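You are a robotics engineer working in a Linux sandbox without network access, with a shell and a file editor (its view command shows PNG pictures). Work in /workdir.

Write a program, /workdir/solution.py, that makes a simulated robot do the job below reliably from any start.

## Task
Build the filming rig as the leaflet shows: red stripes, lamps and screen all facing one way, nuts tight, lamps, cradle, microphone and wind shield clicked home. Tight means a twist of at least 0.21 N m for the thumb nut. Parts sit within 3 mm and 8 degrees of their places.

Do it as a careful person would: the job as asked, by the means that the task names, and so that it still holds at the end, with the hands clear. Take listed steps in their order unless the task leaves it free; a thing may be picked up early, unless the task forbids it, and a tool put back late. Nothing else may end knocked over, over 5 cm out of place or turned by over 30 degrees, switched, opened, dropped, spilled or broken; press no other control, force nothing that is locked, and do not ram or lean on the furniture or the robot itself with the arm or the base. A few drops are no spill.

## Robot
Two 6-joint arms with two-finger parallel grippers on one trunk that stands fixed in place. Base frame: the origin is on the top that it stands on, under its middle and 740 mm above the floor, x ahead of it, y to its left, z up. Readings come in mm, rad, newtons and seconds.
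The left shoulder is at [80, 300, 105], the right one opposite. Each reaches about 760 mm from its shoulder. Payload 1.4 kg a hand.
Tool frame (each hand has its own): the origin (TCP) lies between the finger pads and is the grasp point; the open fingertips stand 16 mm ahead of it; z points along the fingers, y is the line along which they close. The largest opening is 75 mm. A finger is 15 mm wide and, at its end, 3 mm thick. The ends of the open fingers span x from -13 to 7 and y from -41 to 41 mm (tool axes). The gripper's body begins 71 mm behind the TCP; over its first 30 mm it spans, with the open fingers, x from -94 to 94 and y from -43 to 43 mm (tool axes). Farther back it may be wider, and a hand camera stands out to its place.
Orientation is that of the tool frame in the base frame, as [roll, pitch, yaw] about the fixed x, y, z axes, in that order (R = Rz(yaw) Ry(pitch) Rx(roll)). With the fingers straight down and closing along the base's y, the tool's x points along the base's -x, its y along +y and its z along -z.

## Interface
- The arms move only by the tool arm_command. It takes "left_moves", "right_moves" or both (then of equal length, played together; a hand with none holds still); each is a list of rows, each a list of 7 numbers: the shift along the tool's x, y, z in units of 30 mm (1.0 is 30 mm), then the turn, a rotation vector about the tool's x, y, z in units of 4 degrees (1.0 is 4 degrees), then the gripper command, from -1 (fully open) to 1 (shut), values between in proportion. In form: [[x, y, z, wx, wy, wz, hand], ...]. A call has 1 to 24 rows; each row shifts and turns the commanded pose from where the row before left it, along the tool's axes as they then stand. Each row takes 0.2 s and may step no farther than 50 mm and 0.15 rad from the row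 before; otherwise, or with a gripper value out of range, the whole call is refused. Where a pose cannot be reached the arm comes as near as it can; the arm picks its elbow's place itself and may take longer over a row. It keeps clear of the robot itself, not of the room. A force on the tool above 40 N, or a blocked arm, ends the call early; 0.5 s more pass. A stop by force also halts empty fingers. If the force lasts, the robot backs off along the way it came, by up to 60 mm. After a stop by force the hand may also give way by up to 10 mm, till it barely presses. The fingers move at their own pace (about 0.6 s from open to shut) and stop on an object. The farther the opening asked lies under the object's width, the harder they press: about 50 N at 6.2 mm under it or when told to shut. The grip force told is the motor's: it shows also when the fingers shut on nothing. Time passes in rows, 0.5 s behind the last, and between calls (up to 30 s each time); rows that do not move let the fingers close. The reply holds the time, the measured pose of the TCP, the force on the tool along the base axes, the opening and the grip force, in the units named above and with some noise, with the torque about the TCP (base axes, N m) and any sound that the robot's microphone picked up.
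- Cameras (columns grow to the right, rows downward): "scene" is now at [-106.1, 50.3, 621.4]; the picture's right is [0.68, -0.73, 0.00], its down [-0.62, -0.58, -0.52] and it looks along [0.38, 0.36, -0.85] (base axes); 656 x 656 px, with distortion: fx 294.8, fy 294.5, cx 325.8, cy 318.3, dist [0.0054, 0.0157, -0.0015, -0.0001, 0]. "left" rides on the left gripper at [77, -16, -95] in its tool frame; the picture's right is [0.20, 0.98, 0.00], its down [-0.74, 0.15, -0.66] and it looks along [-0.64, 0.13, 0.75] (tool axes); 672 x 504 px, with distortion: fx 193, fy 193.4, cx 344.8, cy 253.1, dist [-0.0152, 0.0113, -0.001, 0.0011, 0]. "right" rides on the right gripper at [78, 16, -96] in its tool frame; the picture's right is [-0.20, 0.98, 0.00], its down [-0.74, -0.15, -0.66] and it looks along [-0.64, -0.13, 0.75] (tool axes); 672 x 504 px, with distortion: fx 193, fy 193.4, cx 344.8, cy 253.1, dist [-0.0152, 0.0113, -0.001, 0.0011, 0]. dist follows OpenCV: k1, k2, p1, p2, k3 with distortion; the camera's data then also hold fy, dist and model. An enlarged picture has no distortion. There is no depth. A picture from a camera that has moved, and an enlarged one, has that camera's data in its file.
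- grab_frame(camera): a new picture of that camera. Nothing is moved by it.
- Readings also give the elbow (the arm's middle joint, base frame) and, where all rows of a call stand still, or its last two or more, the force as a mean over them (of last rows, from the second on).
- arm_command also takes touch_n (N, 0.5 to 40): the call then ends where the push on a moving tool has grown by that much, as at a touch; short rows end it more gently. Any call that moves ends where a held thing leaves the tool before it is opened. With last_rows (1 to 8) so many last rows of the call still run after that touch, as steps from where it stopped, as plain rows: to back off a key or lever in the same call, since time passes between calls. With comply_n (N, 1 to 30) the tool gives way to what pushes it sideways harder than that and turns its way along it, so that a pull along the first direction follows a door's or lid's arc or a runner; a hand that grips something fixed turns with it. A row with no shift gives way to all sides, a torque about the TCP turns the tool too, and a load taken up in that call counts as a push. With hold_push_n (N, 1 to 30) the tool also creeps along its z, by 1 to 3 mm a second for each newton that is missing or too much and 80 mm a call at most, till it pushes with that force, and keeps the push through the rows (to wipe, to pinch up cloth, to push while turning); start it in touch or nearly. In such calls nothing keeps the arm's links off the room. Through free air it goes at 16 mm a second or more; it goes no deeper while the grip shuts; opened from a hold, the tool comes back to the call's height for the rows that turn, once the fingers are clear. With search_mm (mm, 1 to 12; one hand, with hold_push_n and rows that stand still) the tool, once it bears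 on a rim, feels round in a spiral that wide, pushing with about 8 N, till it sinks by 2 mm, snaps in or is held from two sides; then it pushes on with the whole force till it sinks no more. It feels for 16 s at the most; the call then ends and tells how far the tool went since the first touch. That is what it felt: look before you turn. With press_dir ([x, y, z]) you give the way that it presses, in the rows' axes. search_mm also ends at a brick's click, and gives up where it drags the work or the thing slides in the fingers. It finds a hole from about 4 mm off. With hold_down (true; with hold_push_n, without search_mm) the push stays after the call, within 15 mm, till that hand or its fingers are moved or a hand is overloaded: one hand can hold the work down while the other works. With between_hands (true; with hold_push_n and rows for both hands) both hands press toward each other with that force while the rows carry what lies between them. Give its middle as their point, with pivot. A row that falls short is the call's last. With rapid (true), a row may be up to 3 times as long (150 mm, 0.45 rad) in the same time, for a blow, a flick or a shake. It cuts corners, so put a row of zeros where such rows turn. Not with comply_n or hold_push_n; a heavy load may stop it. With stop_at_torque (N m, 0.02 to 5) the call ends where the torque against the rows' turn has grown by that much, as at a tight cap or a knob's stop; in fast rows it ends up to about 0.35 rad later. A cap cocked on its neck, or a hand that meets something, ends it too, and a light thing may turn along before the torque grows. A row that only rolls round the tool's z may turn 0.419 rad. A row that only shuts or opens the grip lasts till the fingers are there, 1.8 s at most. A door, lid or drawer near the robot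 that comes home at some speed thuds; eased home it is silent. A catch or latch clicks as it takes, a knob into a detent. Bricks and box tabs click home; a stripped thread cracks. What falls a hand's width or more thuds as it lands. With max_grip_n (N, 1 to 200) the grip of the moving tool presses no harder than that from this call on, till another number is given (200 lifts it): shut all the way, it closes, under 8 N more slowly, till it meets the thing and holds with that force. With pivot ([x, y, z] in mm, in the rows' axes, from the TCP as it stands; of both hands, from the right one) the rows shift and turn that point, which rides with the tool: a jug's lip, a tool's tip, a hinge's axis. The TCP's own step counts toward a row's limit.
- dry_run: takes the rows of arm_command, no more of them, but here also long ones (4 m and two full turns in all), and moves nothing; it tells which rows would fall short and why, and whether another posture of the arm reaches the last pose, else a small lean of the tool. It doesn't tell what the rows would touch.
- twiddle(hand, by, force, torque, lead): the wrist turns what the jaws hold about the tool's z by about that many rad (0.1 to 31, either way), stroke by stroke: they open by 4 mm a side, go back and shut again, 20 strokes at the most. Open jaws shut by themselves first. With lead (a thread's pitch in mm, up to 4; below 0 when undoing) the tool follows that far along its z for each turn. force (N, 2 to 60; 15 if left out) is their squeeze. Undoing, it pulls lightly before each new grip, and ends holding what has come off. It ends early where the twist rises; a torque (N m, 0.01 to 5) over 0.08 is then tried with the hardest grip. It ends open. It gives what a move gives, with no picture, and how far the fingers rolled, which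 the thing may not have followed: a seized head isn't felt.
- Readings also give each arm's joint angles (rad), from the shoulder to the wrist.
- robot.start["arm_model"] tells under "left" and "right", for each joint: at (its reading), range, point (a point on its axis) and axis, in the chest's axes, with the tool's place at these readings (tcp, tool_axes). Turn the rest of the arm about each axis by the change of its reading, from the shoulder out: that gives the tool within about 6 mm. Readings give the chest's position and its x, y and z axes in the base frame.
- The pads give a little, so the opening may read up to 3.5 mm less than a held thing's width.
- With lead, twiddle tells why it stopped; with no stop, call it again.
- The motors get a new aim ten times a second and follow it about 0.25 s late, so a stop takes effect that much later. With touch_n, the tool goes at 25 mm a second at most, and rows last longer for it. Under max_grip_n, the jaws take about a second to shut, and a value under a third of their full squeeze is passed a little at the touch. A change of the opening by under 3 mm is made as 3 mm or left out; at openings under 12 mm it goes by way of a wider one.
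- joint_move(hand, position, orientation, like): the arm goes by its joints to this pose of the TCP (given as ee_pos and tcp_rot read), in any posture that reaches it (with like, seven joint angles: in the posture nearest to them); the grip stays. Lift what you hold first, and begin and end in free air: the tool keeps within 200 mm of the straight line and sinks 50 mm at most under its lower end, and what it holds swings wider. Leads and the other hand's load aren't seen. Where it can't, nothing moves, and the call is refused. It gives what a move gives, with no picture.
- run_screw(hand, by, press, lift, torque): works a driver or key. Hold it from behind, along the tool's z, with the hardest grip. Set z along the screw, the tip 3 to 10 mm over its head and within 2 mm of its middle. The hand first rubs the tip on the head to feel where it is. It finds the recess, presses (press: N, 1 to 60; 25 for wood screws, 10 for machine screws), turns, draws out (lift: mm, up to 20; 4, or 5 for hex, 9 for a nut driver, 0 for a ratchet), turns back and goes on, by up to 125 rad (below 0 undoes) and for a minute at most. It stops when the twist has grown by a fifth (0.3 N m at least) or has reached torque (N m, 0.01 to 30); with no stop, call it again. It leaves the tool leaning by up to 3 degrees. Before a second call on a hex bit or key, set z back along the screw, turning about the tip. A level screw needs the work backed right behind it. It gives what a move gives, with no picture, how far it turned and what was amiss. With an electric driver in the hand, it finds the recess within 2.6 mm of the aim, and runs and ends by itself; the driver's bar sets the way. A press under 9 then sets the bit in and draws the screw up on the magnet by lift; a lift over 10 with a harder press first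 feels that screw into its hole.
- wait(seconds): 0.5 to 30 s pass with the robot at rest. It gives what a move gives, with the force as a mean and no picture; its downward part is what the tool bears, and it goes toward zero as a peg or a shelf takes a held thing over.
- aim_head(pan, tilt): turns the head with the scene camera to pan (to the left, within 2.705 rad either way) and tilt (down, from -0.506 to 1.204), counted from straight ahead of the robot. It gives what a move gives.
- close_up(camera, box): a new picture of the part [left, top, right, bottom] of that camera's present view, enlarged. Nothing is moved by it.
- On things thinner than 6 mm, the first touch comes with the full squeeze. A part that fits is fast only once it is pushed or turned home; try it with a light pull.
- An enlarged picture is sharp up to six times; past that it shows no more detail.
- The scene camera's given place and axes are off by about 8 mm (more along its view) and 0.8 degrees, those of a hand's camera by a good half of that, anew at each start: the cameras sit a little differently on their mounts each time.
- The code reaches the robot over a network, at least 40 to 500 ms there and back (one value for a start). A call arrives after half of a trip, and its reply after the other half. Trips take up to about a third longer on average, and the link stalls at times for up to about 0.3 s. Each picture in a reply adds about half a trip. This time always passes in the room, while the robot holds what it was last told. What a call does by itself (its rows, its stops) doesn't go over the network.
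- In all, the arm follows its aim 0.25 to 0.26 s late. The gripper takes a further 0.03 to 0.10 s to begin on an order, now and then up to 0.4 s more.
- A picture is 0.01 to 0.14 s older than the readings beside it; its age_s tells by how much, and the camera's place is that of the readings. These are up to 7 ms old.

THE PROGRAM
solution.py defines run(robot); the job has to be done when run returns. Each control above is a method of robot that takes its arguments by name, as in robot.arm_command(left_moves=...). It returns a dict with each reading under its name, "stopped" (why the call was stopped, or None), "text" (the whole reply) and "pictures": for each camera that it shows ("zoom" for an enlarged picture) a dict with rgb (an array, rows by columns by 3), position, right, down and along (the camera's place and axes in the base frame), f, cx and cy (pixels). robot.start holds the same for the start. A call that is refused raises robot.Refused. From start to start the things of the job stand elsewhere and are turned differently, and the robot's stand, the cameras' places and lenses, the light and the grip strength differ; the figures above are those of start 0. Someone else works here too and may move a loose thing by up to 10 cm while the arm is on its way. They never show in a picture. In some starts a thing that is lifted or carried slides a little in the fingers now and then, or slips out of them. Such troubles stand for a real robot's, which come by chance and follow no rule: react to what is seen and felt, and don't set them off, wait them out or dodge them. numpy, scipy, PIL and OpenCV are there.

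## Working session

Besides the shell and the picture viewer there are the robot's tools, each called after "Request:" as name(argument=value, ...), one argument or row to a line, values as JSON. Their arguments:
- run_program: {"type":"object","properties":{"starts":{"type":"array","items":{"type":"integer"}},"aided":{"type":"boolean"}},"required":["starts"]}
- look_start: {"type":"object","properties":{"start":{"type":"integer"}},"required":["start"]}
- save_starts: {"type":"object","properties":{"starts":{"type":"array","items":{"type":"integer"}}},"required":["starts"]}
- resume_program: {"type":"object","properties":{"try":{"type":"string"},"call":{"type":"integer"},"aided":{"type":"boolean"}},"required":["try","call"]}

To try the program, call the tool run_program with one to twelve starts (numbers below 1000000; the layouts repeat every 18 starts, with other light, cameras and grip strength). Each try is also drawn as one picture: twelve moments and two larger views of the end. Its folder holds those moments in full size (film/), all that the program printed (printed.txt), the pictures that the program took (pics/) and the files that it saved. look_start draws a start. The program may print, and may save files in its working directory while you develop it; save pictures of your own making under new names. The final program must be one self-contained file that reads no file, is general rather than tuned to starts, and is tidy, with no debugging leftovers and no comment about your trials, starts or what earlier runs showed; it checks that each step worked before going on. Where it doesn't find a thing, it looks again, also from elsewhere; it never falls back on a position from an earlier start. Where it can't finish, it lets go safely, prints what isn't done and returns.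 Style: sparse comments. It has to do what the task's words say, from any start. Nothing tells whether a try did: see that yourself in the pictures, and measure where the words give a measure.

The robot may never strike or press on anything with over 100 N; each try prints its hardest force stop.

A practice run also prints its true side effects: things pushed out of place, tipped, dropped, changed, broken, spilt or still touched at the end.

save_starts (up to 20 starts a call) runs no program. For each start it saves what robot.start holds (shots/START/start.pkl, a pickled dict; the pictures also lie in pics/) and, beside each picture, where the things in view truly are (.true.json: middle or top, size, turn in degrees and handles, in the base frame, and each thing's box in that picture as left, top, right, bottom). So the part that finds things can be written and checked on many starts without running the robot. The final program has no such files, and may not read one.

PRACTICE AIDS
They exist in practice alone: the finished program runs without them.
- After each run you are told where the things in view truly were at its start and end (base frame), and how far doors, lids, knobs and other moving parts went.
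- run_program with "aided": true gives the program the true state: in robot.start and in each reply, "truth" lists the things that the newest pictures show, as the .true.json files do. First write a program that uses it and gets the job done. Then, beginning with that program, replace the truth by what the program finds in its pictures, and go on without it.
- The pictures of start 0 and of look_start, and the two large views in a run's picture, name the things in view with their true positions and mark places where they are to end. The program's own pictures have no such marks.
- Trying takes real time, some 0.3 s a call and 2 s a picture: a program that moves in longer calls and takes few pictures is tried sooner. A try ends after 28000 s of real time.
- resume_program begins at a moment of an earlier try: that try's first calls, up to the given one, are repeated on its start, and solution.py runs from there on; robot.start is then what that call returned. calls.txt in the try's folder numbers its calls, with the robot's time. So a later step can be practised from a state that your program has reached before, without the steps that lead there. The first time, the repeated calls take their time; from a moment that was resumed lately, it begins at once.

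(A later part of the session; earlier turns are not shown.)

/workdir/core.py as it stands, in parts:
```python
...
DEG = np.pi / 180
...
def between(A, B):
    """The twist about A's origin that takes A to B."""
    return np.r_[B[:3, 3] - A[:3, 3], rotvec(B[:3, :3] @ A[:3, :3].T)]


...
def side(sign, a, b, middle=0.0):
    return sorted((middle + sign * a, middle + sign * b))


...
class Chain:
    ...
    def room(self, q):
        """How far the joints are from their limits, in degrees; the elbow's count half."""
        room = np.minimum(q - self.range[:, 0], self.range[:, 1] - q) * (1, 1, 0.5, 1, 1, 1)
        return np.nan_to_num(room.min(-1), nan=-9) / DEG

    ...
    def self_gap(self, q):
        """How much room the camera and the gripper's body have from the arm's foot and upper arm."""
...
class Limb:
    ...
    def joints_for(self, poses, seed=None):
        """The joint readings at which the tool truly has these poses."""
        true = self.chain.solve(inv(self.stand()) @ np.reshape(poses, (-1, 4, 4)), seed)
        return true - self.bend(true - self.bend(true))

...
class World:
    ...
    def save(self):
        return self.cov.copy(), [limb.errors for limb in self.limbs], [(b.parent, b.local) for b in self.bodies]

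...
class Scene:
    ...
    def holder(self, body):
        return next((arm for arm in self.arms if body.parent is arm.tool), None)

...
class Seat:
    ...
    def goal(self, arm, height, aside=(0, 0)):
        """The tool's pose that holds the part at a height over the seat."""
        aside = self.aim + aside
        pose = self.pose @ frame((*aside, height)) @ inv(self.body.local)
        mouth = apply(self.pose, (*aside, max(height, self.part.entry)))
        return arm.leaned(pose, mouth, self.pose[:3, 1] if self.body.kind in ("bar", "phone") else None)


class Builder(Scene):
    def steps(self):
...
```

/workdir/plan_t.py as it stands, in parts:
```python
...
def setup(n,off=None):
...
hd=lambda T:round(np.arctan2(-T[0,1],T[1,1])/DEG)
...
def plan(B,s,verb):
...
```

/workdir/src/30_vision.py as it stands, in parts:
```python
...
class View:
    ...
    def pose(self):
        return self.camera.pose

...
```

View /tmp/s2.png

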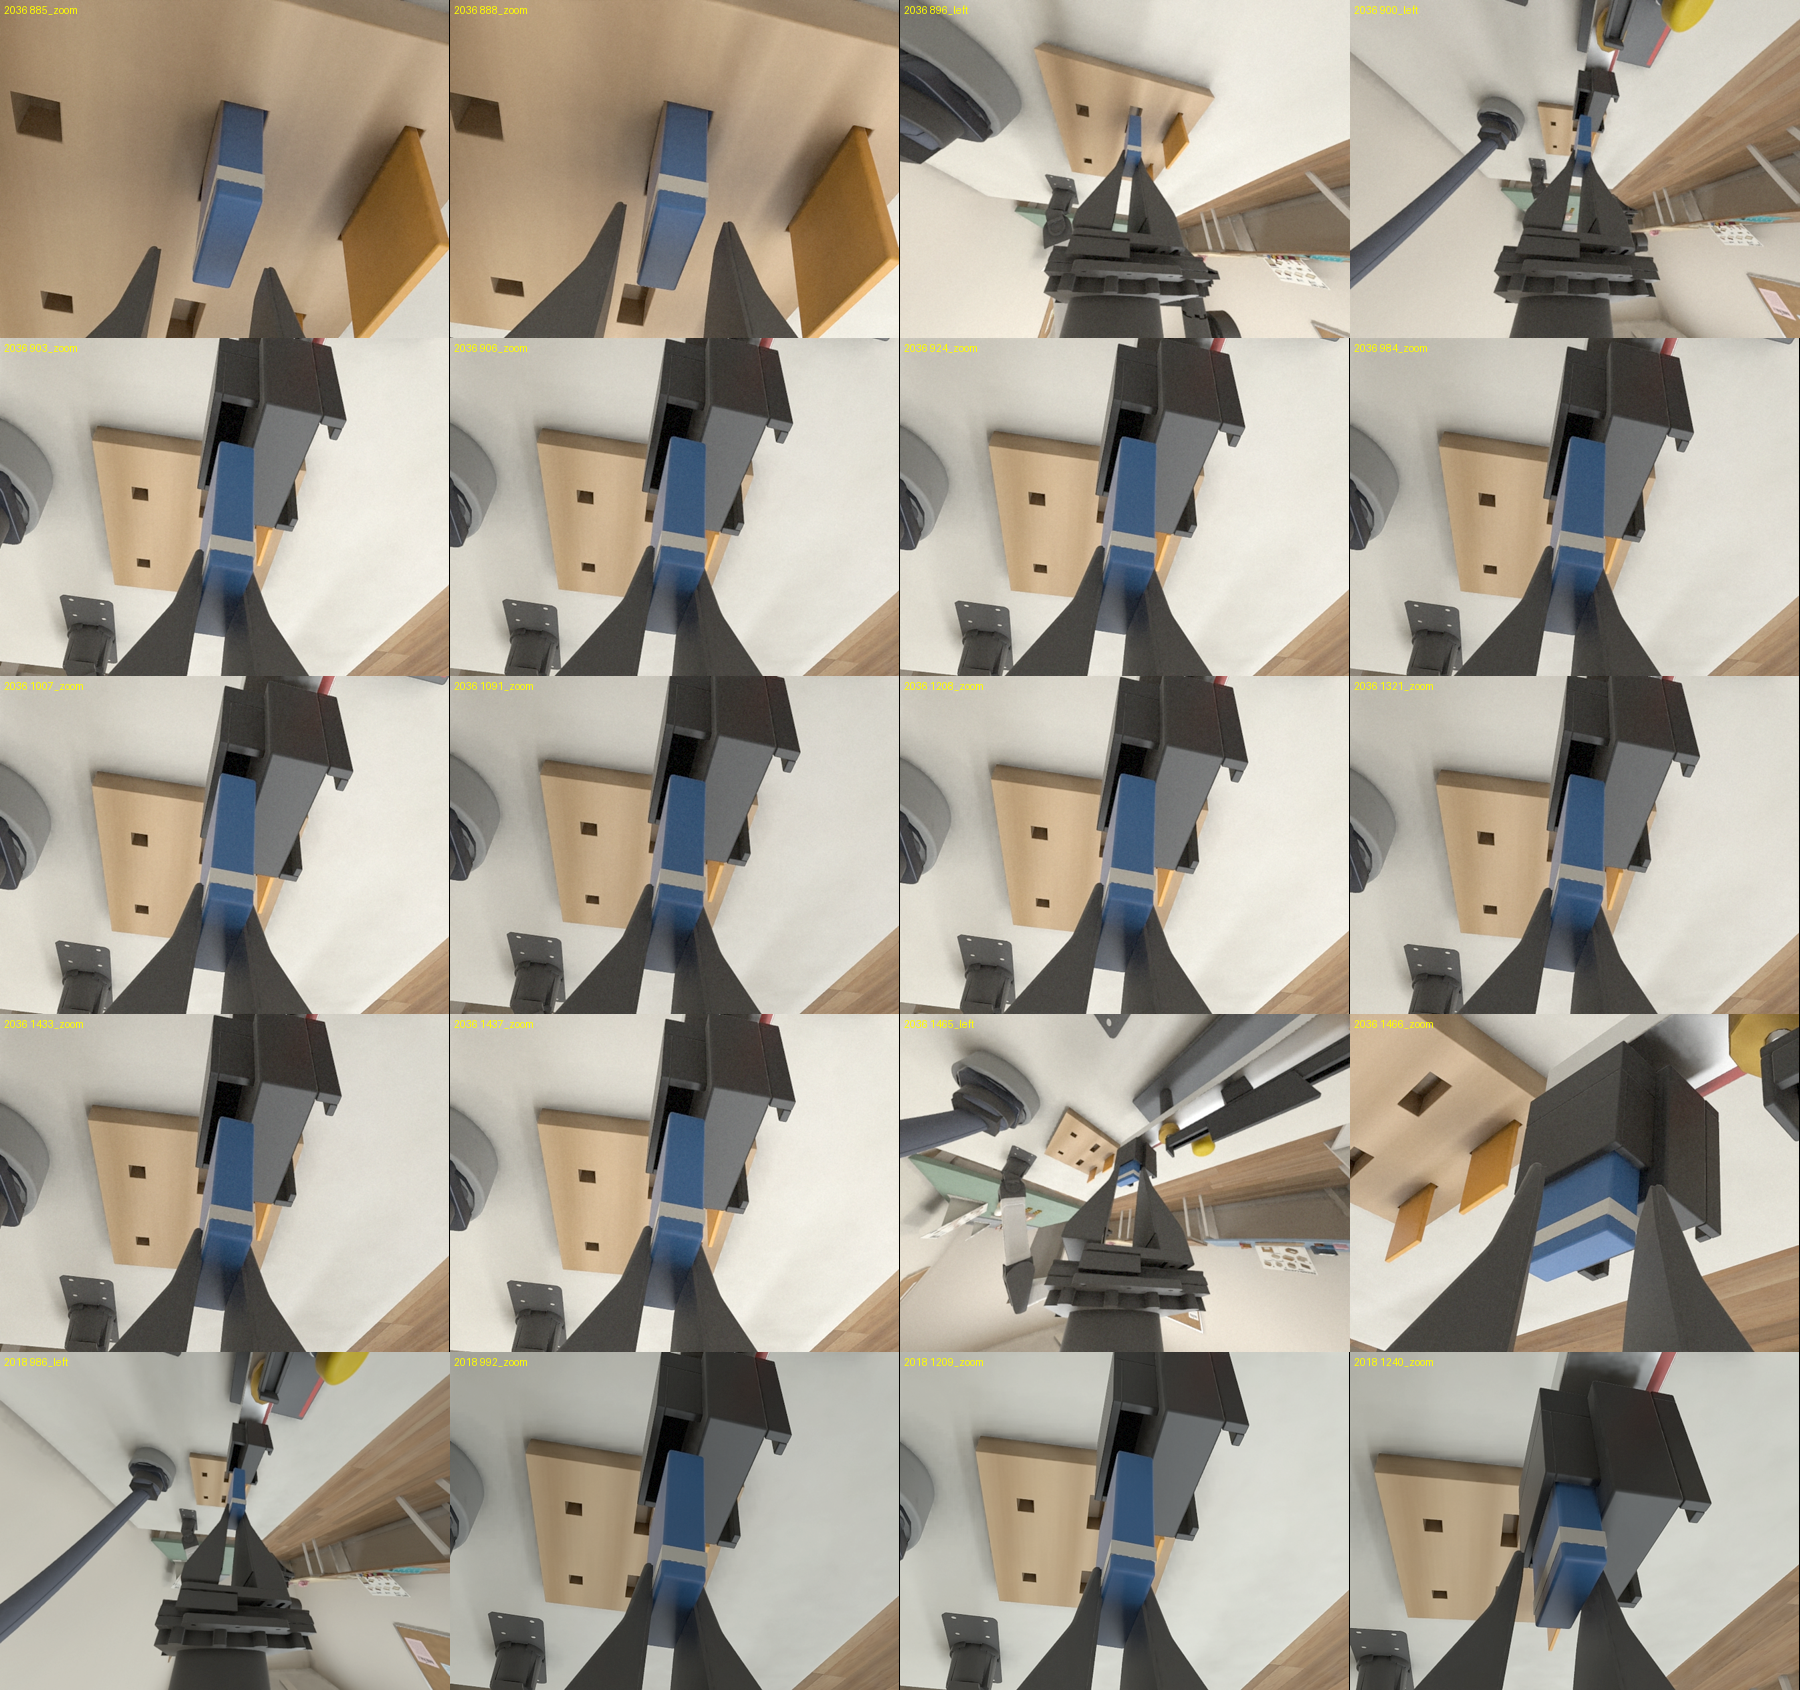

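```bash
cd /workdir && cat plan_t.py; sed -n 1682,1712p solution.py; ls shots | tr '\n' ' '; sed -n 60,200p dev.py
```

```text
import sys;sys.path.insert(0,'/workdir')
from dev import *
import json
def setup(n,off=None):
    d=pickle.load(open(f'/workdir/shots/{n}/start.pkl','rb'))
    class F:
        start=d
    B=Builder(F);T={};B.trays=B.lamps[0].parent,B.phone.parent
    for t in json.load(open(f'/workdir/shots/{n}/pics/000_scene.true.json'))['things']: T.setdefault(t['name'],[]).append(frame([*t['centre'][:2],0],yaw=t['yaw']-90))
    B.base.local=T['rig base'][0];B.bar.local=T['cross bar'][0];B.remote.local=T['shutter remote'][0]
    for b,t in zip(B.nuts,T['thumb nut']*2): b.local=t
    B.trays[1].local=T['phone cradle'][0]@frame([5,0,0]);a,b=T['battery pack'];B.trays[0].local=frame((a[:3,3]+b[:3,3])/2,a[:3,:3])@frame([-10,0,0])
    B.shield.local=frame((B.remote.local[:3,3]+B.base.local[:3,3]+[80,-130,0])/2)
    if off is not None: B.left.errors[0]=np.array(off)*DEG
    B.right_calibrated=True
    return B
hd=lambda T:round(np.arctan2(-T[0,1],T[1,1])/DEG)
def line(w,b,g,pose,tag,t):
    T=pose@g.pose; q=w.joints_for(T)
    print(f'  {tag} {w.side[0]} {b.kind:10s}',g.pose[:3,3].round(),'w',g.width,'drop',g.drop,'at',T[:3,3].round(),'head',hd(T),'lean',round(np.arccos(-T[2,2])/DEG),'room',w.chain.room(q).round(),'self',w.chain.self_gap(q).round(),f'{time.time()-t:.1f}s')
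def hold(B,w,b,g): w.grasp=g; b.parent,b.local=w.tool,inv(g.pose)
def plan(B,s,verb):
    b=s.body; t=time.time(); w,g=B.plan_pick(s); verb=verb or w is B.right or not g.final
    if verb: line(w,b,g,b.pose,'pick',t)
    hold(B,w,b,g)
    def ho(giver,body,grasp,pose):
        line(giver,b,giver.grasp,pose,' give',t); line(B.other(giver),b,grasp,pose,' take',t); hold(B,B.other(giver),b,grasp)
    def pd(arm,body): raise Trouble('put down')
    B.hand_over=ho; B.put_down=pd
    w=B.ready_hand(s)
    if verb: line(w,b,w.grasp,s.pose,'  set',t)
VERB='-v' in sys.argv; KINDS=[a for a in sys.argv if a in PARTS]
if __name__=='__main__':
  for a in [x for x in sys.argv[1:] if ':' in x]:
    n,off=map(int,a.split(':'));B=setup(n,(0,0,0,off,0,0) if off<10 else np.random.default_rng(off+100*n).normal(size=6)*(2,1.5,1.5,2.5,2,2));print('start',a,B.base.local[:3,3])
    for s in B.steps():
        try: plan(B,s,VERB or s.body.kind in KINDS)
        except Trouble as e: print('  FAIL',s.body.kind,e)
        s.body.parent,s.body.local=s.parent,s.local
class Scene:
    """The arms, the things of the job, and the ways to look at them."""

    def __init__(self, robot):
        self.world = world = World()
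        self.arms = self.left, self.right = Arm(robot, world, "left"), Arm(robot, world, "right")
        self.eyes, self.right_calibrated = {arm: Eye(robot, world, arm.side, arm.camera) for arm in self.arms}, False
        for arm, eye in self.eyes.items():
            eye.fit(eye.lens, arm.fingers, 0.35)
        self.head = Eye(robot, world, "scene", world.add("head", None, pose_of(robot.start["pictures"]["scene"]), 8, 0.8))
        world.loosen(self.head.camera, 0, (0, 0, 3), frame(self.left.chain.foot))
        self.base, self.bar, self.remote, self.shield = map(world.add, ("base", "bar", "remote", "shield"))
        self.nuts = [world.add("nut"), world.add("nut")]
        lamp_tray, phone_tray = world.add("lamp tray"), world.add("phone tray")

        def slotted(kind, tray, *place):
            body = world.add(kind, tray, frame(place), (0.4, 0.4, 0.1), (0.7, 0.7, len(PARTS[kind].turns) == 1))
            body.homes.append((tray, body.local))
            return body

        self.lamps = [slotted("lamp", lamp_tray, -50, y, 8) for y in (48, -48)]
        self.batteries = [slotted("battery", lamp_tray, 10, y, 4) for y in (-48, 48)]
        self.filters = [slotted("filter", lamp_tray, 60, y, 4) for y in (-48, 48)]
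        self.phone, self.cradle = slotted("phone", phone_tray, -60, 0, 4), slotted("cradle", phone_tray, -5, 0, 8)
        self.tubes = [slotted("tube", phone_tray, 55, y, 4) for y in (0, 62)]
        self.microphone = slotted("microphone", phone_tray, 55, -62, 8)

    def standing(self):
        """The things that stand on the table, the large ones first."""
        things = [b for b in self.world.bodies if b.parent is None and b.kind not in ("tool", "head")]
        return sorted(things, key=lambda b: -np.ptp(b.shape.corners[:, :2], axis=0).prod())
0 1 10 11 12 13 14 15 16 17 2 3 4 5 6 7 8 9     core._hooked=1
    pic=Eye.picture
    def picture(s,*a,**k):
        flush(); v=pic(s,*a,**k); v.n=STATE['R'].n; STATE['view']=v; STATE['world']=s.world; return v
    Eye.picture=picture
    take=Arm.take
    def take2(s,r): flush(); take(s,r)
    Arm.take=take2
    play=Arm.play
    def play2(s,*a,**k):
        try: play(s,*a,**k)
        finally:
            seat=STATE.get('seat'); who='/'.join(f.name for f in traceback.extract_stack()[-4:-1])
            held=seat is not None and seat.body.parent is s.tool and norm(seat.offset())<130
            print(f'  [{STATE["R"].n}] t{s.reply["time_s"]:.0f} {who} at',s.pose[:3,3].round(),'F',np.round(s.reply[s.side+'_force']),'gap',s.gap,s.squeeze,*(('OFF',seat.offset().round(1),(between(seat.pose,seat.body.pose)[3:]/DEG).round(1)) if held else ()),*extra(s.reply))
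    Arm.play=play2
    fit=Eye.fit
    def fit2(s,view,bodies,*a,**k):
        b=bodies[0]; rel=inv(view.pose)@b.pose; t=time.time(); r=fit(s,view,bodies,*a,**k)
        d=between(b.pose,view.pose@rel)
        seat=STATE.get('seat')
        if r==r and (STATE['verbose']>1 or r<.45 or seat is not None and b in (seat.body.root,seat.body,seat.parent.root)): print(f'   [{getattr(view,"n",0)}] fit {b.kind}+{len(bodies)-1} {r:.2f} moved {-d[:3].round(1)} {norm(d[3:])/DEG:.1f}deg {time.time()-t:.1f}s')
        return r
    Eye.fit=fit2
    agreement=Eye.agreement
    def agreement2(s,view,body):
        r=agreement(s,view,body); print(f'   [{getattr(view,"n",0)}] agreement {body.kind} {r:.2f}'); return r
    Eye.agreement=agreement2
    twist=Arm.twist
    def twist2(s,*a):
        r=twist(s,*a); print(f'      twist {r:.2f} torque',s.reply[s.side+'_torque']); return r
    Arm.twist=twist2
    find=Eye.find
    def find2(s,view,body,*a,**k):
        t=time.time(); r=find(s,view,body,*a,**k)
        if r or STATE['verbose']>1: print(f'   [{getattr(view,"n",0)}] find {body.kind} {r}',body.pose[:3,3].round() if r else '',round(yaw_of(body.pose)) if r else '',f'{time.time()-t:.1f}s')
        return r
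    Eye.find=find2
def save(R,name='log.pkl'):
    flush(); pickle.dump((R.start,R.log),open(name,'wb'))
def report(B):
    for l in B.world.limbs: print('errors',l.errors[0]/DEG,l.errors[1]/DEG,l.errors[3]*[1,1,1,57,57,57],l.camera.local[:3,3])
    T=inv(B.base.pose) if B.base.local is not None else np.eye(4)
    for b in B.standing(): print('  ',b.kind,None if b.local is None else ((T@b.pose)[:3,3].round(1),float(round(yaw_of(T@b.pose),1))))
def quiet():
    STATE['stdout']=sys.stdout; sys.stdout=open('dev.txt','w',buffering=1)
def loud(*a):
    print(*a)
    if STATE.get('stdout') is not None: print(*a,file=STATE['stdout'])
class Pk(pickle.Pickler):
    def persistent_id(s,o):
        if isinstance(o,Proxy): return 'robot'
        if isinstance(o,Shape):
            for k,v in SHAPES.items():
                if v is o: return k
def checkpoint(B,tag):
    flush(); R=STATE['R']
    with open(f'ck{R.n:04d}.pkl','wb') as f: Pk(f).dump(B)
    print(f'== [{R.n}] t={max(a.reply["time_s"] for a in B.world.limbs):.0f} {tag}')
def restore(R,run,n):
    import glob
    u=pickle.Unpickler(open(glob.glob(f'/workdir/runs/{run}*')[0]+f'/ck{n:04d}.pkl','rb')) if False else None
    class U(pickle.Unpickler):
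        def persistent_load(s,k): return R if k=='robot' else SHAPES[k]
    R.n=n
    d=glob.glob(f'/workdir/runs/{run}*')[0]; B=U(open(d+f'/ck{n:04d}.pkl','rb')).load()
    if not hasattr(B,'head'):
        for a,e in B.eyes.items(): e.robot,e.name=R,a.side
        keep=R.start; R.start=pickle.load(open(d+'/log.pkl','rb'))[0]
        B.head=Eye(R,B.world,'scene',B.world.add('head',None,pose_of(R.start['pictures']['scene']),8,0.8)); R.start=keep
        B.world.loosen(B.head.camera,0,(0,0,3),frame(B.left.chain.foot))
    for a in B.arms:
        a.settled=False
        if not hasattr(a,'sags'): a.sags=False
        if not hasattr(a,'snags'): a.errand,a.snags=a.pose,[]
    return B
def extra(r): return [l for l in r['text'].split('\n') if l and not l.startswith(('left_','right_','chest','head','time','left joints','right joints','truth'))]
def st(a,tag=''):
    print(f'  [{STATE["R"].n}] t{a.reply["time_s"]:.0f} {tag} read',a.read[:3,3].round(1),'lead',between(a.read,a.aim)[:3].round(1),'F',a.reply[a.side+'_force'],'gap',a.gap,*extra(a.reply))
def rel(body,seat):
    d=between(seat,body.pose); return d[:3].round(2),(d[3:]/DEG).round(1)
def offline(run,n):
    """Builder from checkpoint n with a replay of the later calls."""
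    import glob
    d=glob.glob(f'/workdir/runs/{run}*')[0]; rp=Replay(d+'/log.pkl'); R=Proxy(rp)
    first=int(open(d+'/first.txt').read()) if os.path.exists(d+'/first.txt') else 0
    os.makedirs('/tmp/ov',exist_ok=True); STATE['out']='/tmp/ov'; hook(R)
    B=restore(R,run,n); rp.i=n-first
    for a in B.arms: a.settled=False
    return B,R
def feed(B,R,upto,look=None):
    """Feeds logged replies to the world without planning; look(view) is called for each picture."""
    rp=R._r
    while R.n<upto and rp.i<len(rp.rec):
        k,kw,r=rp.rec[rp.i]; a=B.right if ('right_moves' in kw or kw.get('camera')=='right' or kw.get('hand')=='right') else B.left
        if k=='wait':
            r=R.wait(**kw)
            for a in B.arms: a.take(r); a.settled=True
        elif kw.get('camera')=='scene': B.look_with_head(B.phone)
        elif k in('grab_frame','close_up'):
            (look or B.look)(a,None if k=='grab_frame' else np.zeros((1,3)))
        else: a.take(getattr(R,k)(**kw))
```

```bash
cd /workdir && sed -n 1724,1806p solution.py; sed -n 1147,1230p solution.py; sed -n 701,847p solution.py; ls -d runs/*/ | sed 's/runs\///' | awk -F'start' '{n=$2+0; if (n%18==2) print $0}'
```

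```text
    def make_way(self, arm):
        """Takes the other hand out of the space between the arms."""
        other, aside = self.other(arm), self.right.home if arm is self.left else LEFT_ASIDE
        if norm(between(other.pose, aside)[:3]) > 80:
            other.travel(aside)

    def look(self, arm, points=None):
        """Takes a picture and follows all that is known in it; a wide one is searched for the rest."""
        world, eye = self.world, self.eyes[arm]
        view = eye.picture(points)
        self.view, self.looker = view, arm
        holder = self.holder(self.shield)
        self.shield.shape = shield_shape(self.shield.local[1, :3], holder.gap + 1) if holder else SHAPES["shield"]
        found = [b for b in self.standing() if b.local is not None]
        for body in sorted(found, key=lambda b: eye.uncovered(view, world.family(b)).sum()):
            self.follow_standing(arm, body)
        for body in world.bodies:
            if body.kind in PARTS and self.holder(body):
                self.follow_held(eye, view, body)
        for body in self.standing() if points is None else ():
            if (body.local is None or body.misses) and body.astray is None and eye.find(view, body):
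                body.misses = 0
                self.doubt_overlaps(body)

    def follow_standing(self, arm, body):
        world, eye, level = self.world, self.eyes[arm], frame(body.middle)

        def loosen():
            arm.fade(0)
            world.loosen(body, (2, 2, 0), (0, 0, 10 if body.kind == "nut" else 1.5), level)

        if body.kind in PARTS:
            world.loosen(body, (0.6, 0.6, 0), (0, 0, 3 if body.kind == "nut" else 0), level)
        body.share = eye.fit(self.view, world.family(body), doubts=[(0.85, loosen)])
        if body.share > 0.55:
            body.misses = 0
        elif body.share < 0.5 and eye.in_plain_view(self.view, body):
            body.misses += 1

    def follow_held(self, eye, view, body):
        """A held part may have slid between the pads."""
        world, holder = self.world, self.holder(body)

        def slid(shift, turn, by=0):
            def loosen():
                body.local = frame(R=rot(EY * by * DEG)) @ body.local
                world.loosen(body, (shift, 0.5, shift), (1, turn, 1), holder.pose)
                if eye is self.eyes[self.other(holder)]:
                    world.loosen(body, 3, 2)
            return loosen

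        world.loosen(body, (0.2, 0, 0.2), (0, 0.3, 2 * (body.kind == "nut")), holder.pose)
        doubts = [(0.85, slid(3, 4)), (0.75, slid(9, 8))] + [(0.6, slid(9, 8, by)) for by in (-20, 20, -40, 40)]
        body.share = eye.fit(view, [body], doubts=doubts)

    def look_with_head(self, body):
        """A second view of a part that is held over the rig."""
        world, head = self.world, self.head
        view = head.picture(around(np.vstack([body.corners, self.bar.corners, self.base.corners]), 25))
        for arm in self.arms:
            joints = arm.chain.forward(arm.q)[1]
            view.cover(np.vstack(np.linspace(joints[:-1], joints[1:], 12)), 42)
        world.loosen(head.camera, 1, 0.1)
        if head.fit(view, world.family(self.base), 0.4) >= 0.4:
            self.follow_held(head, view, body)

    def doubt_overlaps(self, body):
        room = Obstacles(self.world.family(body))
        for other in self.standing():
            if other is not body and other.local is not None and room.gap(cloud([other], frame()), table=False) < -3:
                other.misses += 1

    def close_look(self, arm, body, down=0):
        self.look(arm, around(np.vstack([body.corners, body.corners - down * EZ]), 14))

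    def sees(self, arm, body, shift=1, turn=5, least=0.58):
        """Whether the last picture bears out a body's pose, or one within some doubt of it."""
        eye = self.eyes[arm]
        if eye.agreement(self.view, body) < 0.72:
            eye.fit(self.view, [body], doubts=[(1, lambda: self.world.loosen(body, shift, turn))])
        return not eye.agreement(self.view, body) < least

    def look_from_above(self, arm, x, y, heading):
class Eye:
    """Looks with a camera and tells the world what it sees."""

    def __init__(self, robot, world, name, camera):
        self.robot, self.world, self.name, self.camera = robot, world, name, camera
        first = robot.start["pictures"][name]
        self.white = self.table_colour(View(first, camera, 1))
        self.lens = View(first, camera, self.white)

    def table_colour(self, view):
        grid = np.mgrid[200:450:5, -300:300:5, 0:1].reshape(3, -1).T + view.pose[1, 3] * EY
        uv, depth = view.project(grid)
        rgb = view.rgb[tuple(uv[view.inside(uv) & (depth > 0)].astype(int).T[::-1])]
        level = rgb.min(1)
        return np.median(rgb[level > np.percentile(level, 55)], axis=0)

    def picture(self, points=None):
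        """A new picture, enlarged to hold these points if any are given."""
        for arm in self.world.limbs:
            arm.pause()
        robot, size = self.robot, self.lens.size
        if points is None:
            picture = robot.grab_frame(camera=self.name)["pictures"][self.name]
        else:
            uv = self.lens.project(points)[0].clip(0, size)
            half = size * np.clip((np.ptp(uv, axis=0) / size).max() / 2 + 0.02, 1 / 10, 0.5)
            middle = ((uv.min(0) + uv.max(0)) / 2).clip(half, size - half)
            picture = robot.close_up(camera=self.name, box=[int(v) for v in np.r_[middle - half, middle + half]])["pictures"]["zoom"]
        return View(picture, self.camera, self.white)

    def fit(self, view, bodies, least=0.5, doubts=()):
        """Fits bodies; a fit under `least` is not taken in.

        Each doubt, a share and a function that loosens the state, is tried as well while the fit is under that share.
        """
        world = self.world
        first = world.save()
        best = world.fit(view, bodies), world.save()
        for enough, loosen in doubts:
            if not best[0] > enough:
                world.restore(first)
                loosen()
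                share = world.fit(view, bodies)
                if share > np.nan_to_num(best[0]) + 0.06:
                    best = share, world.save()
        world.restore(best[1] if best[0] >= least else first)
        return best[0]

    def votes(self, view, body):
        """The votes of a body's edges that it is where it is thought to be, and all of their votes."""
        e = Edges(view, [body], [b for b in self.world.known() if b is not self.camera])
        if len(e.uv) < 12:
            return np.nan, np.nan
        scale = view.f[0] / e.depth
        e.measure(3 + scale)
        vote = np.bincount(e.edge)[e.edge] ** -0.5
        return e.match(0 * scale, np.maximum(1.3, 0.6 * scale))[1] @ vote, vote.sum()

    def agreement(self, view, body):
        return np.divide(*self.votes(view, body))

    def hidden(self, points):
        """The share of some points that things stand in front of."""
        eye = self.camera.pose[:3, 3]
        return np.any([b.shape.hides(apply(inv(b.pose), points), apply(inv(b.pose), eye), 0) for b in self.world.things()
                       if b.kind != "head"], axis=0).mean()

    def in_plain_view(self, view, body):
        uv, depth = view.project(apply(body.pose, body.shape.skin))
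        others = [b for b in self.world.known() if b not in self.world.family(body) and b is not self.camera]
        free = self.uncovered(view, others)[tuple(uv.clip(0, view.size - 1).astype(int).T[::-1])]
        return np.mean((free > 0) & (depth > 25) & (depth < 350)) > 0.5

    def uncovered(self, view, bodies):
        """Where the picture is valid and shows none of these bodies."""
        mask = view.valid.copy()
        for b in bodies:
            for _, corners in b.shape.solids:
                uv, depth = view.project(apply(b.pose, corners))
                if (depth > 5).sum() > 2:
                    hull = cv2.convexHull(uv[depth > 5].clip(-3000, 3000).astype(np.int32))
                    cv2.fillConvexPoly(mask, hull, 0)
        return cv2.erode(mask, np.ones((5, 5), np.uint8))

class World:
    """One Kalman filter over the arms' errors, the cameras' mounts and the poses of all things."""

    def __init__(self):
        self.cov, self.limbs, self.bodies = np.zeros((0, 0)), [], []

    def grow(self, sigma):
        self.cov = block_diag(self.cov, np.diag(np.square(sigma)))
        return slice(len(self.cov) - len(sigma), len(self.cov))

    def add(self, kind, parent=None, local=None, shift=0, turn=0):
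        body = Body(kind, self.grow(np.zeros(6)), parent, local)
        self.bodies.append(body)
        self.loosen(body, shift, turn)
        return body

    def known(self):
        return [b for b in self.bodies if b.root.local is not None]

    def things(self, but=None):
        """What is known to stand about, without the hands and their loads."""
        return [b for b in self.known() if b.root.kind != "tool" and b is not but]

    def stand_ins(self):
        """A part that is astray may still be in its slot or seat."""
        return [Body(b.kind, None, None, home) for b in self.bodies
                if b.local is None and b.astray is not None for home in b.known_homes()]

    def family(self, body):
        return [body] + [b for child in self.bodies if child.parent is body for b in self.family(child)]

    def loosen(self, body, shift, turn, axes=None):
        """Adds doubt to a body's pose, in mm and degrees, in its own frame or in the given one."""
        root = np.diag(np.r_[np.broadcast_to(shift, 3), np.broadcast_to(turn, 3) * DEG])
        if axes is not None:
            root = carrier(inv(body.pose) @ axes) @ root
        self.cov[body.slot, body.slot] += root @ root.T

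    def put(self, body, parent, local, shift, turn):
        """Forgets where a body was and sets it at a place."""
        body.parent, body.local = parent, local
        self.cov[body.slot], self.cov[:, body.slot] = 0, 0
        self.loosen(body, shift, turn)

    def attach(self, body, parent):
        """Hands a body over to another parent, with all that is known of its pose."""
        change = np.eye(len(self.cov))
        change[body.slot] = np.linalg.solve(carrier(body.pose), self.motion(body) - self.motion(parent))
        body.local = body.pose if parent is None else inv(parent.pose) @ body.pose
        body.parent = parent
        self.cov = change @ self.cov @ change.T

    def motion(self, body):
        """How a body's twist about the base frame's origin follows from a change of the state."""
        G = np.zeros((6, len(self.cov)))
        while body is not None:
            G[:, body.slot] = carrier(body.pose)
            for limb in self.limbs:
                if body is limb.tool:
                    G[:, limb.slot] = limb.motion()
            body = body.parent
        return G

    def relative(self, body, other, point):
        """How a body shifts at a point, and turns, relative to another one as the state changes."""
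        return carrier(frame(-np.asarray(point))) @ (self.motion(body) - self.motion(other))

    def nudge(self, change):
        for b in self.known():
            b.local = b.local @ frame(change[b.slot][:3], rot(change[b.slot][3:]))
        for limb in self.limbs:
            limb.errors = limb.errors + change[limb.slot].reshape(4, 6)
            limb.tool.local = limb.tool_at(limb.q)

    def measure(self, rows, miss, sigma):
        """Takes in that rows @ (change of state) is miss."""
        gain = np.linalg.solve(rows @ self.cov @ rows.T + np.diag(np.square(sigma)), rows @ self.cov).T
        self.cov = self.cov - gain @ rows @ self.cov
        self.nudge(gain @ miss)

    def save(self):
        return self.cov.copy(), [limb.errors for limb in self.limbs], [(b.parent, b.local) for b in self.bodies]

    def restore(self, saved):
        self.cov = saved[0].copy()
        for limb, errors in zip(self.limbs, saved[1]):
            limb.errors = errors
        for b, (parent, local) in zip(self.bodies, saved[2]):
            b.parent, b.local = parent, local

    def ways(self, bodies, camera):
        """The few independent changes of state, one sigma each, that move these bodies in the picture."""
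        sigma = np.sqrt(np.diag(self.cov).clip(1e-14))
        values, vectors = np.linalg.eigh(self.cov / np.outer(sigma, sigma))
        root = sigma[:, None] * vectors * np.sqrt(values.clip(0))
        moves = np.vstack([self.relative(b, camera, b.middle)
                           * np.repeat([1, np.ptp(b.shape.corners, axis=0).max() / 2], 3)[:, None] for b in bodies])
        _, size, directions = np.linalg.svd(moves @ root, full_matrices=False)
        return root @ directions[size > 0.03].T

    def fit(self, view, bodies):
        """Fits bodies to a picture's edges; returns how much of their outlines was found, 0 to 1."""
        first, ways = self.save(), self.ways(bodies, view.camera)
        blockers = [b for b in self.known() if b is not view.camera and "finger" not in bodies[0].kind]
        z, scatter = np.zeros(ways.shape[1]), np.eye(ways.shape[1])
        rng = np.random.default_rng(0)
        for turn in range(5):
            e = Edges(view, bodies, blockers)
            if len(e.uv) < 12:
                self.restore(first)
                return np.nan
            moves = np.array([(self.motion(b) - self.motion(view.camera)) @ ways for b in bodies])
            J = np.einsum("ij,ijk->ik", e.jacobian(), moves[e.owner])
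            sigma = norm(J @ scatter, axis=1)
            scale = view.f[0] / e.depth
            last = turn == 4 or turn > 0 and np.median(sigma / scale) < 0.7
            e.measure(3 * sigma + 2 + 0.5 * scale)
            fine = np.maximum(0.9 * e.step, 0.3 * scale)
            per_edge = np.bincount(e.edge)[e.edge]
            weight = 1 / ((0.5 * e.step) ** 2 + per_edge * (0.15 ** 2 + (0.15 * scale) ** 2))
            vote = per_edge ** -0.5

            def score(dz, width):
                return e.match(dz @ J.T, width)[1] @ vote - 0.25 * ((z + dz) ** 2).sum(1)

            dz, tries = np.zeros((1, len(z))), int(np.clip(200 * np.median(sigma / scale), 700, 4000))
            for narrow in () if last else (1, 0.4):
                draws = narrow * rng.normal(size=(tries, len(z))) @ scatter.T + dz[rng.integers(len(dz), size=tries)]
                draws = np.vstack([dz, draws])
                dz = draws[np.argsort(-score(draws, fine + 0.25 * narrow * sigma))[:12]]
            dz = np.vstack([dz, np.zeros_like(z)])
            for loose in (0.3, 0.2, 0.12, 0.06, 0.03, 0, 0, 0):
                where, agree = e.match(dz @ J.T, fine + loose * sigma)
                w = agree * weight
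                H = (J.T * w[:, None]) @ J + np.eye(len(z))
                dz = np.linalg.solve(H, ((w * where) @ J - z)[..., None])[..., 0]
            best = score(dz, fine).argmax()
            z, cov = z + dz[best], np.linalg.inv(H[best])
            scatter = np.linalg.cholesky(3 * cov + 0.25 ** (2 * turn + 2) * np.eye(len(z)))
            self.restore(first)
            self.nudge(ways @ z)
            if last:
                break
        self.cov = self.cov - ways @ (np.eye(len(z)) - cov) @ ways.T
        return float(e.match(J @ dz[best], 1.3 * fine)[1] @ vote / vote.sum())


012_start2/
014_start2/
015_start2/
022_start2/
023_start2/
024_start2/
028_start38/
029_start56/
030_start1010/
037_start2018/
037_start2036/
```

```bash
cd /workdir && cat > /tmp/lean_t.py <<'EOF'
import sys;sys.path.insert(0,'/workdir')
from plan_t import *
import multiprocessing as mp, io, contextlib
def one(a):
    n,off=a; out=io.StringIO()
    with contextlib.redirect_stdout(out):
        B=setup(n,(0,0,0,off,0,0) if off<10 else np.random.default_rng(off+100*n).normal(size=6)*(2,1.5,1.5,2.5,2,2))
        for s in B.steps():
            if s.body.kind in KINDS:
                try:
                    plan(B,s,False); w=B.holder(s.body); g=w.grasp; txt=''
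                    for h in (s.part.entry+s.part.rim+2,s.part.entry,(s.part.entry+g.drop)/2,g.drop):
                        T=s.goal(w,h); q=w.joints_for(T); d=between(s.pose,T@s.body.local)[3:]/DEG
                        txt+=f' | h{h:.0f} lean {d[0]:.1f},{d[1]:.1f} room {w.chain.room(q)[0]:.0f} self {w.chain.self_gap(q)[0]:.0f}'
                    T=s.pose@g.pose
                    print(f'{n}:{off} {w.side[0]} {s.body.kind} y{s.pose[1,3]:.0f} w{g.width} z{g.pose[2,3]:.0f} drop{g.drop} head{hd(T)} tilt{np.arccos(-T[2,2])/DEG:.0f}'+txt)
                except Trouble as e: print(n,off,'FAIL',s.body.kind,e)
            s.body.parent,s.body.local=s.parent,s.local
    return out.getvalue()
if __name__=='__main__':
    jobs=[tuple(map(int,x.split(':'))) for x in sys.argv[1:] if ':' in x]
    with mp.Pool(4) as p:
        for t in p.imap(one,jobs): print(t,end='')
EOF
nproc; OMP_NUM_THREADS=1 timeout 500 python3 /tmp/lean_t.py battery 2:0 2:3 2:-3 2:11 2:12 2:13 5:0 8:0 11:0 14:0 17:0 17:11; grep -n "battery" runs/030_start1010/printed.txt runs/029_start56/printed.txt runs/028_start38/printed.txt; ls runs/030_start1010 runs/029_start56 | grep -v "^ov\|^ck" | head -30
```

```text
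2
2:0 l battery y435 w35.6 z51 drop11 head0 tilt25 | h40 lean 1.5,-1.3 room 2 self 93 | h28 lean 0.0,0.0 room 3 self 91 | h20 lean 0.0,0.0 room 5 self 89 | h11 lean 0.0,0.0 room 6 self 86
2:0 l battery y165 w35.6 z51 drop11 head0 tilt25 | h40 lean -1.5,-1.3 room 2 self 101 | h28 lean 0.0,0.0 room 3 self 99 | h20 lean 0.0,0.0 room 5 self 97 | h11 lean 0.0,0.0 room 6 self 94
2:3 l battery y435 w35.6 z51 drop11 head0 tilt20 | h40 lean 0.0,0.0 room 2 self 99 | h28 lean 0.0,0.0 room 4 self 97 | h20 lean 0.0,0.0 room 6 self 95 | h11 lean 0.0,0.0 room 8 self 93
2:3 l battery y165 w35.6 z51 drop11 head0 tilt20 | h40 lean 0.0,0.0 room 2 self 108 | h28 lean 0.0,0.0 room 4 self 107 | h20 lean 0.0,0.0 room 6 self 105 | h11 lean 0.0,0.0 room 8 self 103
2:-3 l battery y435 w35.6 z45 drop11 head0 tilt30 | h40 lean 2.2,-2.0 room 2 self 83 | h28 lean 0.0,0.0 room 2 self 81 | h20 lean 0.0,0.0 room 4 self 78 | h11 lean 0.0,0.0 room 6 self 76
2:-3 l battery y165 w35.6 z45 drop11 head0 tilt30 | h40 lean -2.2,-2.0 room 2 self 91 | h28 lean 0.0,0.0 room 2 self 89 | h20 lean 0.0,0.0 room 4 self 87 | h11 lean 0.0,0.0 room 6 self 84
2:11 l battery y435 w35.6 z51 drop11 head0 tilt25 | h40 lean 0.4,-0.3 room 2 self 84 | h28 lean 0.0,0.0 room 4 self 82 | h20 lean 0.0,0.0 room 6 self 79 | h11 lean 0.0,0.0 room 7 self 77
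2:11 l battery y165 w35.6 z51 drop11 head0 tilt25 | h40 lean -0.4,-0.3 room 2 self 100 | h28 lean 0.0,0.0 room 4 self 97 | h20 lean 0.0,0.0 room 6 self 95 | h11 lean 0.0,0.0 room 7 self 92
2:12 l battery y435 w35.6 z51 drop11 head0 tilt25 | h40 lean 0.7,-0.7 room 2 self 97 | h28 lean 0.0,0.0 room 4 self 95 | h20 lean 0.0,0.0 room 5 self 93 | h11 lean 0.0,0.0 room 7 self 91
2:12 l battery y165 w35.6 z51 drop11 head0 tilt25 | h40 lean -0.7,-0.7 room 2 self 107 | h28 lean 0.0,0.0 room 4 self 105 | h20 lean 0.0,0.0 room 5 self 103 | h11 lean 0.0,0.0 room 7 self 101
2:13 l battery y435 w35.6 z51 drop11 head0 tilt20 | h40 lean 1.9,-1.7 room 2 self 87 | h28 lean 0.0,0.0 room 3 self 85 | h20 lean 0.0,0.0 room 4 self 83 | h11 lean 0.0,0.0 room 6 self 81
2:13 l battery y165 w35.6 z51 drop11 head0 tilt20 | h40 lean -1.9,-1.7 room 2 self 104 | h28 lean 0.0,0.0 room 3 self 102 | h20 lean 0.0,0.0 room 4 self 100 | h11 lean 0.0,0.0 room 6 self 98
5:0 l battery y535 w35.6 z51 drop11 head0 tilt25 | h40 lean 1.8,-0.9 room 2 self 134 | h28 lean 0.0,0.0 room 3 self 134 | h20 lean 0.0,0.0 room 5 self 135 | h11 lean 0.0,0.0 room 7 self 136
5:0 l battery y265 w35.6 z51 drop11 head0 tilt30 | h40 lean 0.0,0.0 room 4 self 56 | h28 lean 0.0,0.0 room 6 self 51 | h20 lean 0.0,0.0 room 7 self 47 | h11 lean 0.0,0.0 room 9 self 43
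8:0 l battery y535 w35.6 z51 drop11 head0 tilt25 | h40 lean 1.8,-0.9 room 2 self 134 | h28 lean 0.0,0.0 room 3 self 134 | h20 lean 0.0,0.0 room 5 self 135 | h11 lean 0.0,0.0 room 7 self 136
8:0 l battery y265 w35.6 z51 drop11 head0 tilt25 | h40 lean -0.3,-1.0 room 2 self 55 | h28 lean 0.0,0.0 room 3 self 51 | h20 lean 0.0,0.0 room 5 self 47 | h11 lean 0.0,0.0 room 6 self 44
11:0 l battery y535 w35.6 z51 drop11 head0 tilt25 | h40 lean 1.8,-0.9 room 2 self 134 | h28 lean 0.0,0.0 room 3 self 134 | h20 lean 0.0,0.0 room 5 self 135 | h11 lean 0.0,0.0 room 7 self 136
11:0 l battery y265 w35.6 z51 drop11 head0 tilt30 | h40 lean 0.0,0.0 room 4 self 55 | h28 lean 0.0,0.0 room 6 self 51 | h20 lean 0.0,0.0 room 7 self 47 | h11 lean 0.0,0.0 room 9 self 43
14:0 l battery y435 w35.6 z51 drop11 head0 tilt25 | h40 lean 1.5,-1.3 room 2 self 92 | h28 lean 0.0,0.0 room 3 self 89 | h20 lean 0.0,0.0 room 5 self 87 | h11 lean 0.0,0.0 room 6 self 85
14:0 l battery y165 w11.7 z52 drop11 head-90 tilt25 | h40 lean 0.0,0.0 room 2 self 85 | h28 lean 0.0,0.0 room 4 self 83 | h20 lean 0.0,0.0 room 6 self 81 | h11 lean 0.0,0.0 room 8 self 78
17:0 l battery y435 w35.6 z51 drop11 head0 tilt25 | h40 lean 1.5,-1.3 room 2 self 91 | h28 lean 0.0,0.0 room 3 self 89 | h20 lean 0.0,0.0 room 5 self 87 | h11 lean 0.0,0.0 room 6 self 85
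17:0 l battery y165 w11.7 z52 drop11 head-90 tilt20 | h40 lean -1.8,-1.7 room 2 self 83 | h28 lean 0.0,0.0 room 2 self 81 | h20 lean 0.0,0.0 room 4 self 80 | h11 lean 0.0,0.0 room 6 self 78
17:11 l battery y435 w35.6 z51 drop11 head0 tilt20 | h40 lean 0.4,-0.3 room 2 self 81 | h28 lean 0.0,0.0 room 4 self 79 | h20 lean 0.0,0.0 room 6 self 77 | h11 lean 0.0,0.0 room 7 self 74
17:11 l battery y165 w11.7 z52 drop11 head-90 tilt15 | h40 lean -1.8,-1.7 room 2 self 73 | h28 lean 0.0,0.0 room 3 self 71 | h20 lean 0.0,0.0 room 5 self 69 | h11 lean 0.0,0.0 room 6 self 67
runs/029_start56:
calls.txt
dev.txt
film
film.png
log.pkl
pics
printed.txt
solution.py

runs/030_start1010:
calls.txt
film
film.png
pics
printed.txt
solution.py
```

```bash
cd /workdir && python3 - <<'EOF'
from PIL import Image
import numpy as np
ims=[]
for s,f in (('2036','906_zoom'),('2018','992_zoom')):
    im = Image.open(f'runs/037_start{s}/pics/{f}.png').convert('RGB'); print(im.size)
    im = im.crop((250,0,550,504)).resize((900,1512),Image.LANCZOS).point(lambda v: int(255*(v/255)**0.55)); ims.append(im)
sheet=Image.new('RGB',(1800,1512)); sheet.paste(ims[0],(0,0)); sheet.paste(ims[1],(900,0)); sheet.save('/tmp/s3.png')
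EOF
cat > /tmp/circ.py <<'EOF'
import glob,re
for d in sorted(glob.glob('/workdir/runs/03[067]_*')):
    L=[l.split() for l in open(d+'/calls.txt') if l[0].isdigit()]
    t=[float(l[1]) for l in L]; k=[l[3] for l in L]; dt=[0]+[b-a for a,b in zip(t,t[1:])]
    hits=[int(L[i][0]) for i in range(2,len(L)-1) if k[i]=='arm_command' and 3.95<dt[i]<4.9 and k[i-1]=='arm_command' and k[i+1]=='arm_command' and (dt[i-1]<2.4 or 3.95<dt[i-1]<4.9) and (k[i-2]!='joint_move') ]
    print(d[-13:], int(d.split('start')[1])%18, len(L), hits[:40])
EOF
python3 /tmp/circ.py
```

```text
(672, 506)
(672, 506)
030_start1000 10 1022 [340, 341, 358, 366, 373, 380, 402, 409, 417, 424, 431, 438, 445, 522, 537, 544, 551, 572, 579, 587, 594, 601]
030_start1001 11 1131 [197, 198, 383, 411, 418, 446, 501, 502, 519, 526, 533, 540, 561, 960, 961, 962, 982, 983, 984, 998, 999, 1000, 1017, 1018, 1019, 1041, 1042, 1043, 1055, 1056, 1057, 1073, 1074, 1075, 1089, 1090, 1091, 1094, 1095, 1096]
030_start1002 12 1539 [365, 372, 379, 393, 400, 416, 432, 439, 446, 526, 548, 556, 570, 585, 599]
030_start1003 13 982 [189, 288, 330, 331, 332, 388]
030_start1004 14 1038 [245, 300, 356, 377, 392, 399, 420, 449, 529, 537, 558]
030_start1005 15 1023 [351, 358, 365, 380, 387, 394, 401, 408, 415, 422, 429, 436, 512, 520, 534, 555, 570, 577, 585, 592, 600]
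030_start1006 16 973 [249, 250, 302, 357, 364, 378, 385, 392, 399, 414, 421, 428, 435, 442, 449, 522, 529, 536, 543, 558, 597, 604, 611, 618, 800, 801]
030_start1007 17 1165 [365, 380, 387, 394, 401, 408, 415, 422, 429, 436, 443, 450, 457, 527, 534, 542, 549, 563, 584, 592, 599, 613, 621]
030_start1008 0 1030 [248, 249, 341, 380, 381, 382, 410, 418, 426, 434, 442, 450, 458, 481, 489, 497, 505, 588, 644]
030_start1009 1 950 [505, 512]
030_start1010 2 1077 [370, 377, 414, 421, 435, 442, 449, 556, 871, 872, 873]
030_start1011 3 1004 [197, 198, 255, 365, 443, 450, 581, 588, 603, 610]
036_start2002 4 994 [197, 248, 249, 342, 343, 344, 400, 415, 423, 438, 462, 534, 549, 586]
036_start2003 5 964 [247, 248, 384, 391, 406, 449, 526, 533, 540, 547, 554, 561, 568, 575, 582, 589, 596, 603, 610, 617]
036_start2004 6 987 [195, 248, 373, 387, 394, 401, 408, 415, 422, 443, 450, 539, 546, 553, 568, 575, 589, 596, 603, 618]
036_start2005 7 1040 [358, 365, 372, 379, 386, 393, 400, 407, 414, 421, 436, 444, 525, 533, 548, 584, 599, 607]
036_start2006 8 1014 [263, 412, 433, 440, 447, 454, 461, 476, 483, 490, 579, 593, 600, 614, 621, 650, 657]
036_start2007 9 1045 [249, 307, 375, 389, 396, 403, 410, 417, 424, 431, 445, 452, 459, 532, 596, 604, 612]
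036_start2008 10 1068 [203, 204, 258, 413, 428, 435, 458, 546, 589, 741, 742]
036_start2009 11 979 [199, 361, 375, 389, 396, 403, 410, 424, 438, 525, 532, 539, 546, 553, 560, 567, 574, 581, 588, 602, 609, 616]
036_start2010 12 1036 [297, 361, 368, 383, 399, 406, 413, 421, 428, 436, 443, 450, 521, 529, 537, 544, 551, 559, 566, 573, 588, 602, 610, 617]
036_start2011 13 963 [328, 329, 330, 365, 372, 379, 386, 401, 408, 416, 423, 430, 437, 444, 521, 528, 535, 542, 549, 556, 563, 584, 591, 598, 605, 612]
036_start2012 14 1047 [361, 376, 383, 390, 397, 404, 411, 425, 432, 439, 446, 534, 563, 570, 752, 753, 754]
036_start2013 15 1070 [283, 284, 421, 428, 436, 443, 457, 554, 561, 568, 596]
037_start2014 16 1004 [194, 298, 352, 366, 373, 380, 387, 394, 401, 408, 415, 422, 436, 443, 521, 528, 551, 558, 565, 572, 579, 586, 593, 600, 607, 614, 669, 670, 671, 687, 688, 689]
037_start2015 17 1044 [203, 204, 205, 371, 378, 385, 392, 406, 413, 420, 427, 434, 441, 449, 456, 463, 531, 538, 545, 552, 559, 566, 573, 580, 601, 616]
037_start2016 0 995 [265, 267, 370, 378, 386, 394, 402, 410, 418, 426, 464, 536, 551, 558, 572, 579, 594, 601, 608, 623, 630]
037_start2017 1 981 [203, 303, 530, 558]
037_start2018 2 1281 [255, 306, 933, 934, 935, 952, 953, 954, 971, 972, 973, 990, 991, 992, 1014, 1015, 1016, 1033, 1034, 1035, 1052, 1053, 1069, 1070, 1071, 1095, 1096, 1097, 1179]
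037_start2019 3 1003 [200]
037_start2032 16 1030 [248, 249, 259, 402, 416, 423, 430, 444, 451, 458, 465, 473, 480, 569, 576, 583, 606, 613, 620, 643, 650]
037_start2033 17 1051 [201, 202, 384, 412, 419, 426, 433, 440, 447, 454, 524, 581, 617, 910]
037_start2034 0 1000 [192, 244, 302, 303, 363, 371, 393, 401, 409, 417, 425, 433, 573, 580, 587, 594, 609, 616, 623]
037_start2035 1 975 [300, 363, 370, 377, 384, 391, 412, 420, 441, 448, 518, 525, 532, 553, 560, 574, 581, 588, 595, 790, 791, 792]
037_start2036 2 1421 [307, 308, 377, 384, 423, 439, 446, 453, 460, 468, 625, 806, 807, 854, 855, 856, 873, 874, 875, 892, 893, 894, 905, 906, 907, 929, 930, 931, 942, 943, 944, 955, 956, 957, 974, 975, 976, 1000, 1001, 1002]
037_start2037 3 1094 [248, 250, 293, 294, 360, 367, 375, 382, 390, 397, 412, 428, 435, 442, 522, 529, 536, 543, 550, 557, 564, 571, 579, 586, 593, 600, 608, 615, 672, 673, 674, 688, 689, 690, 700, 701, 702, 712, 713, 714]
```

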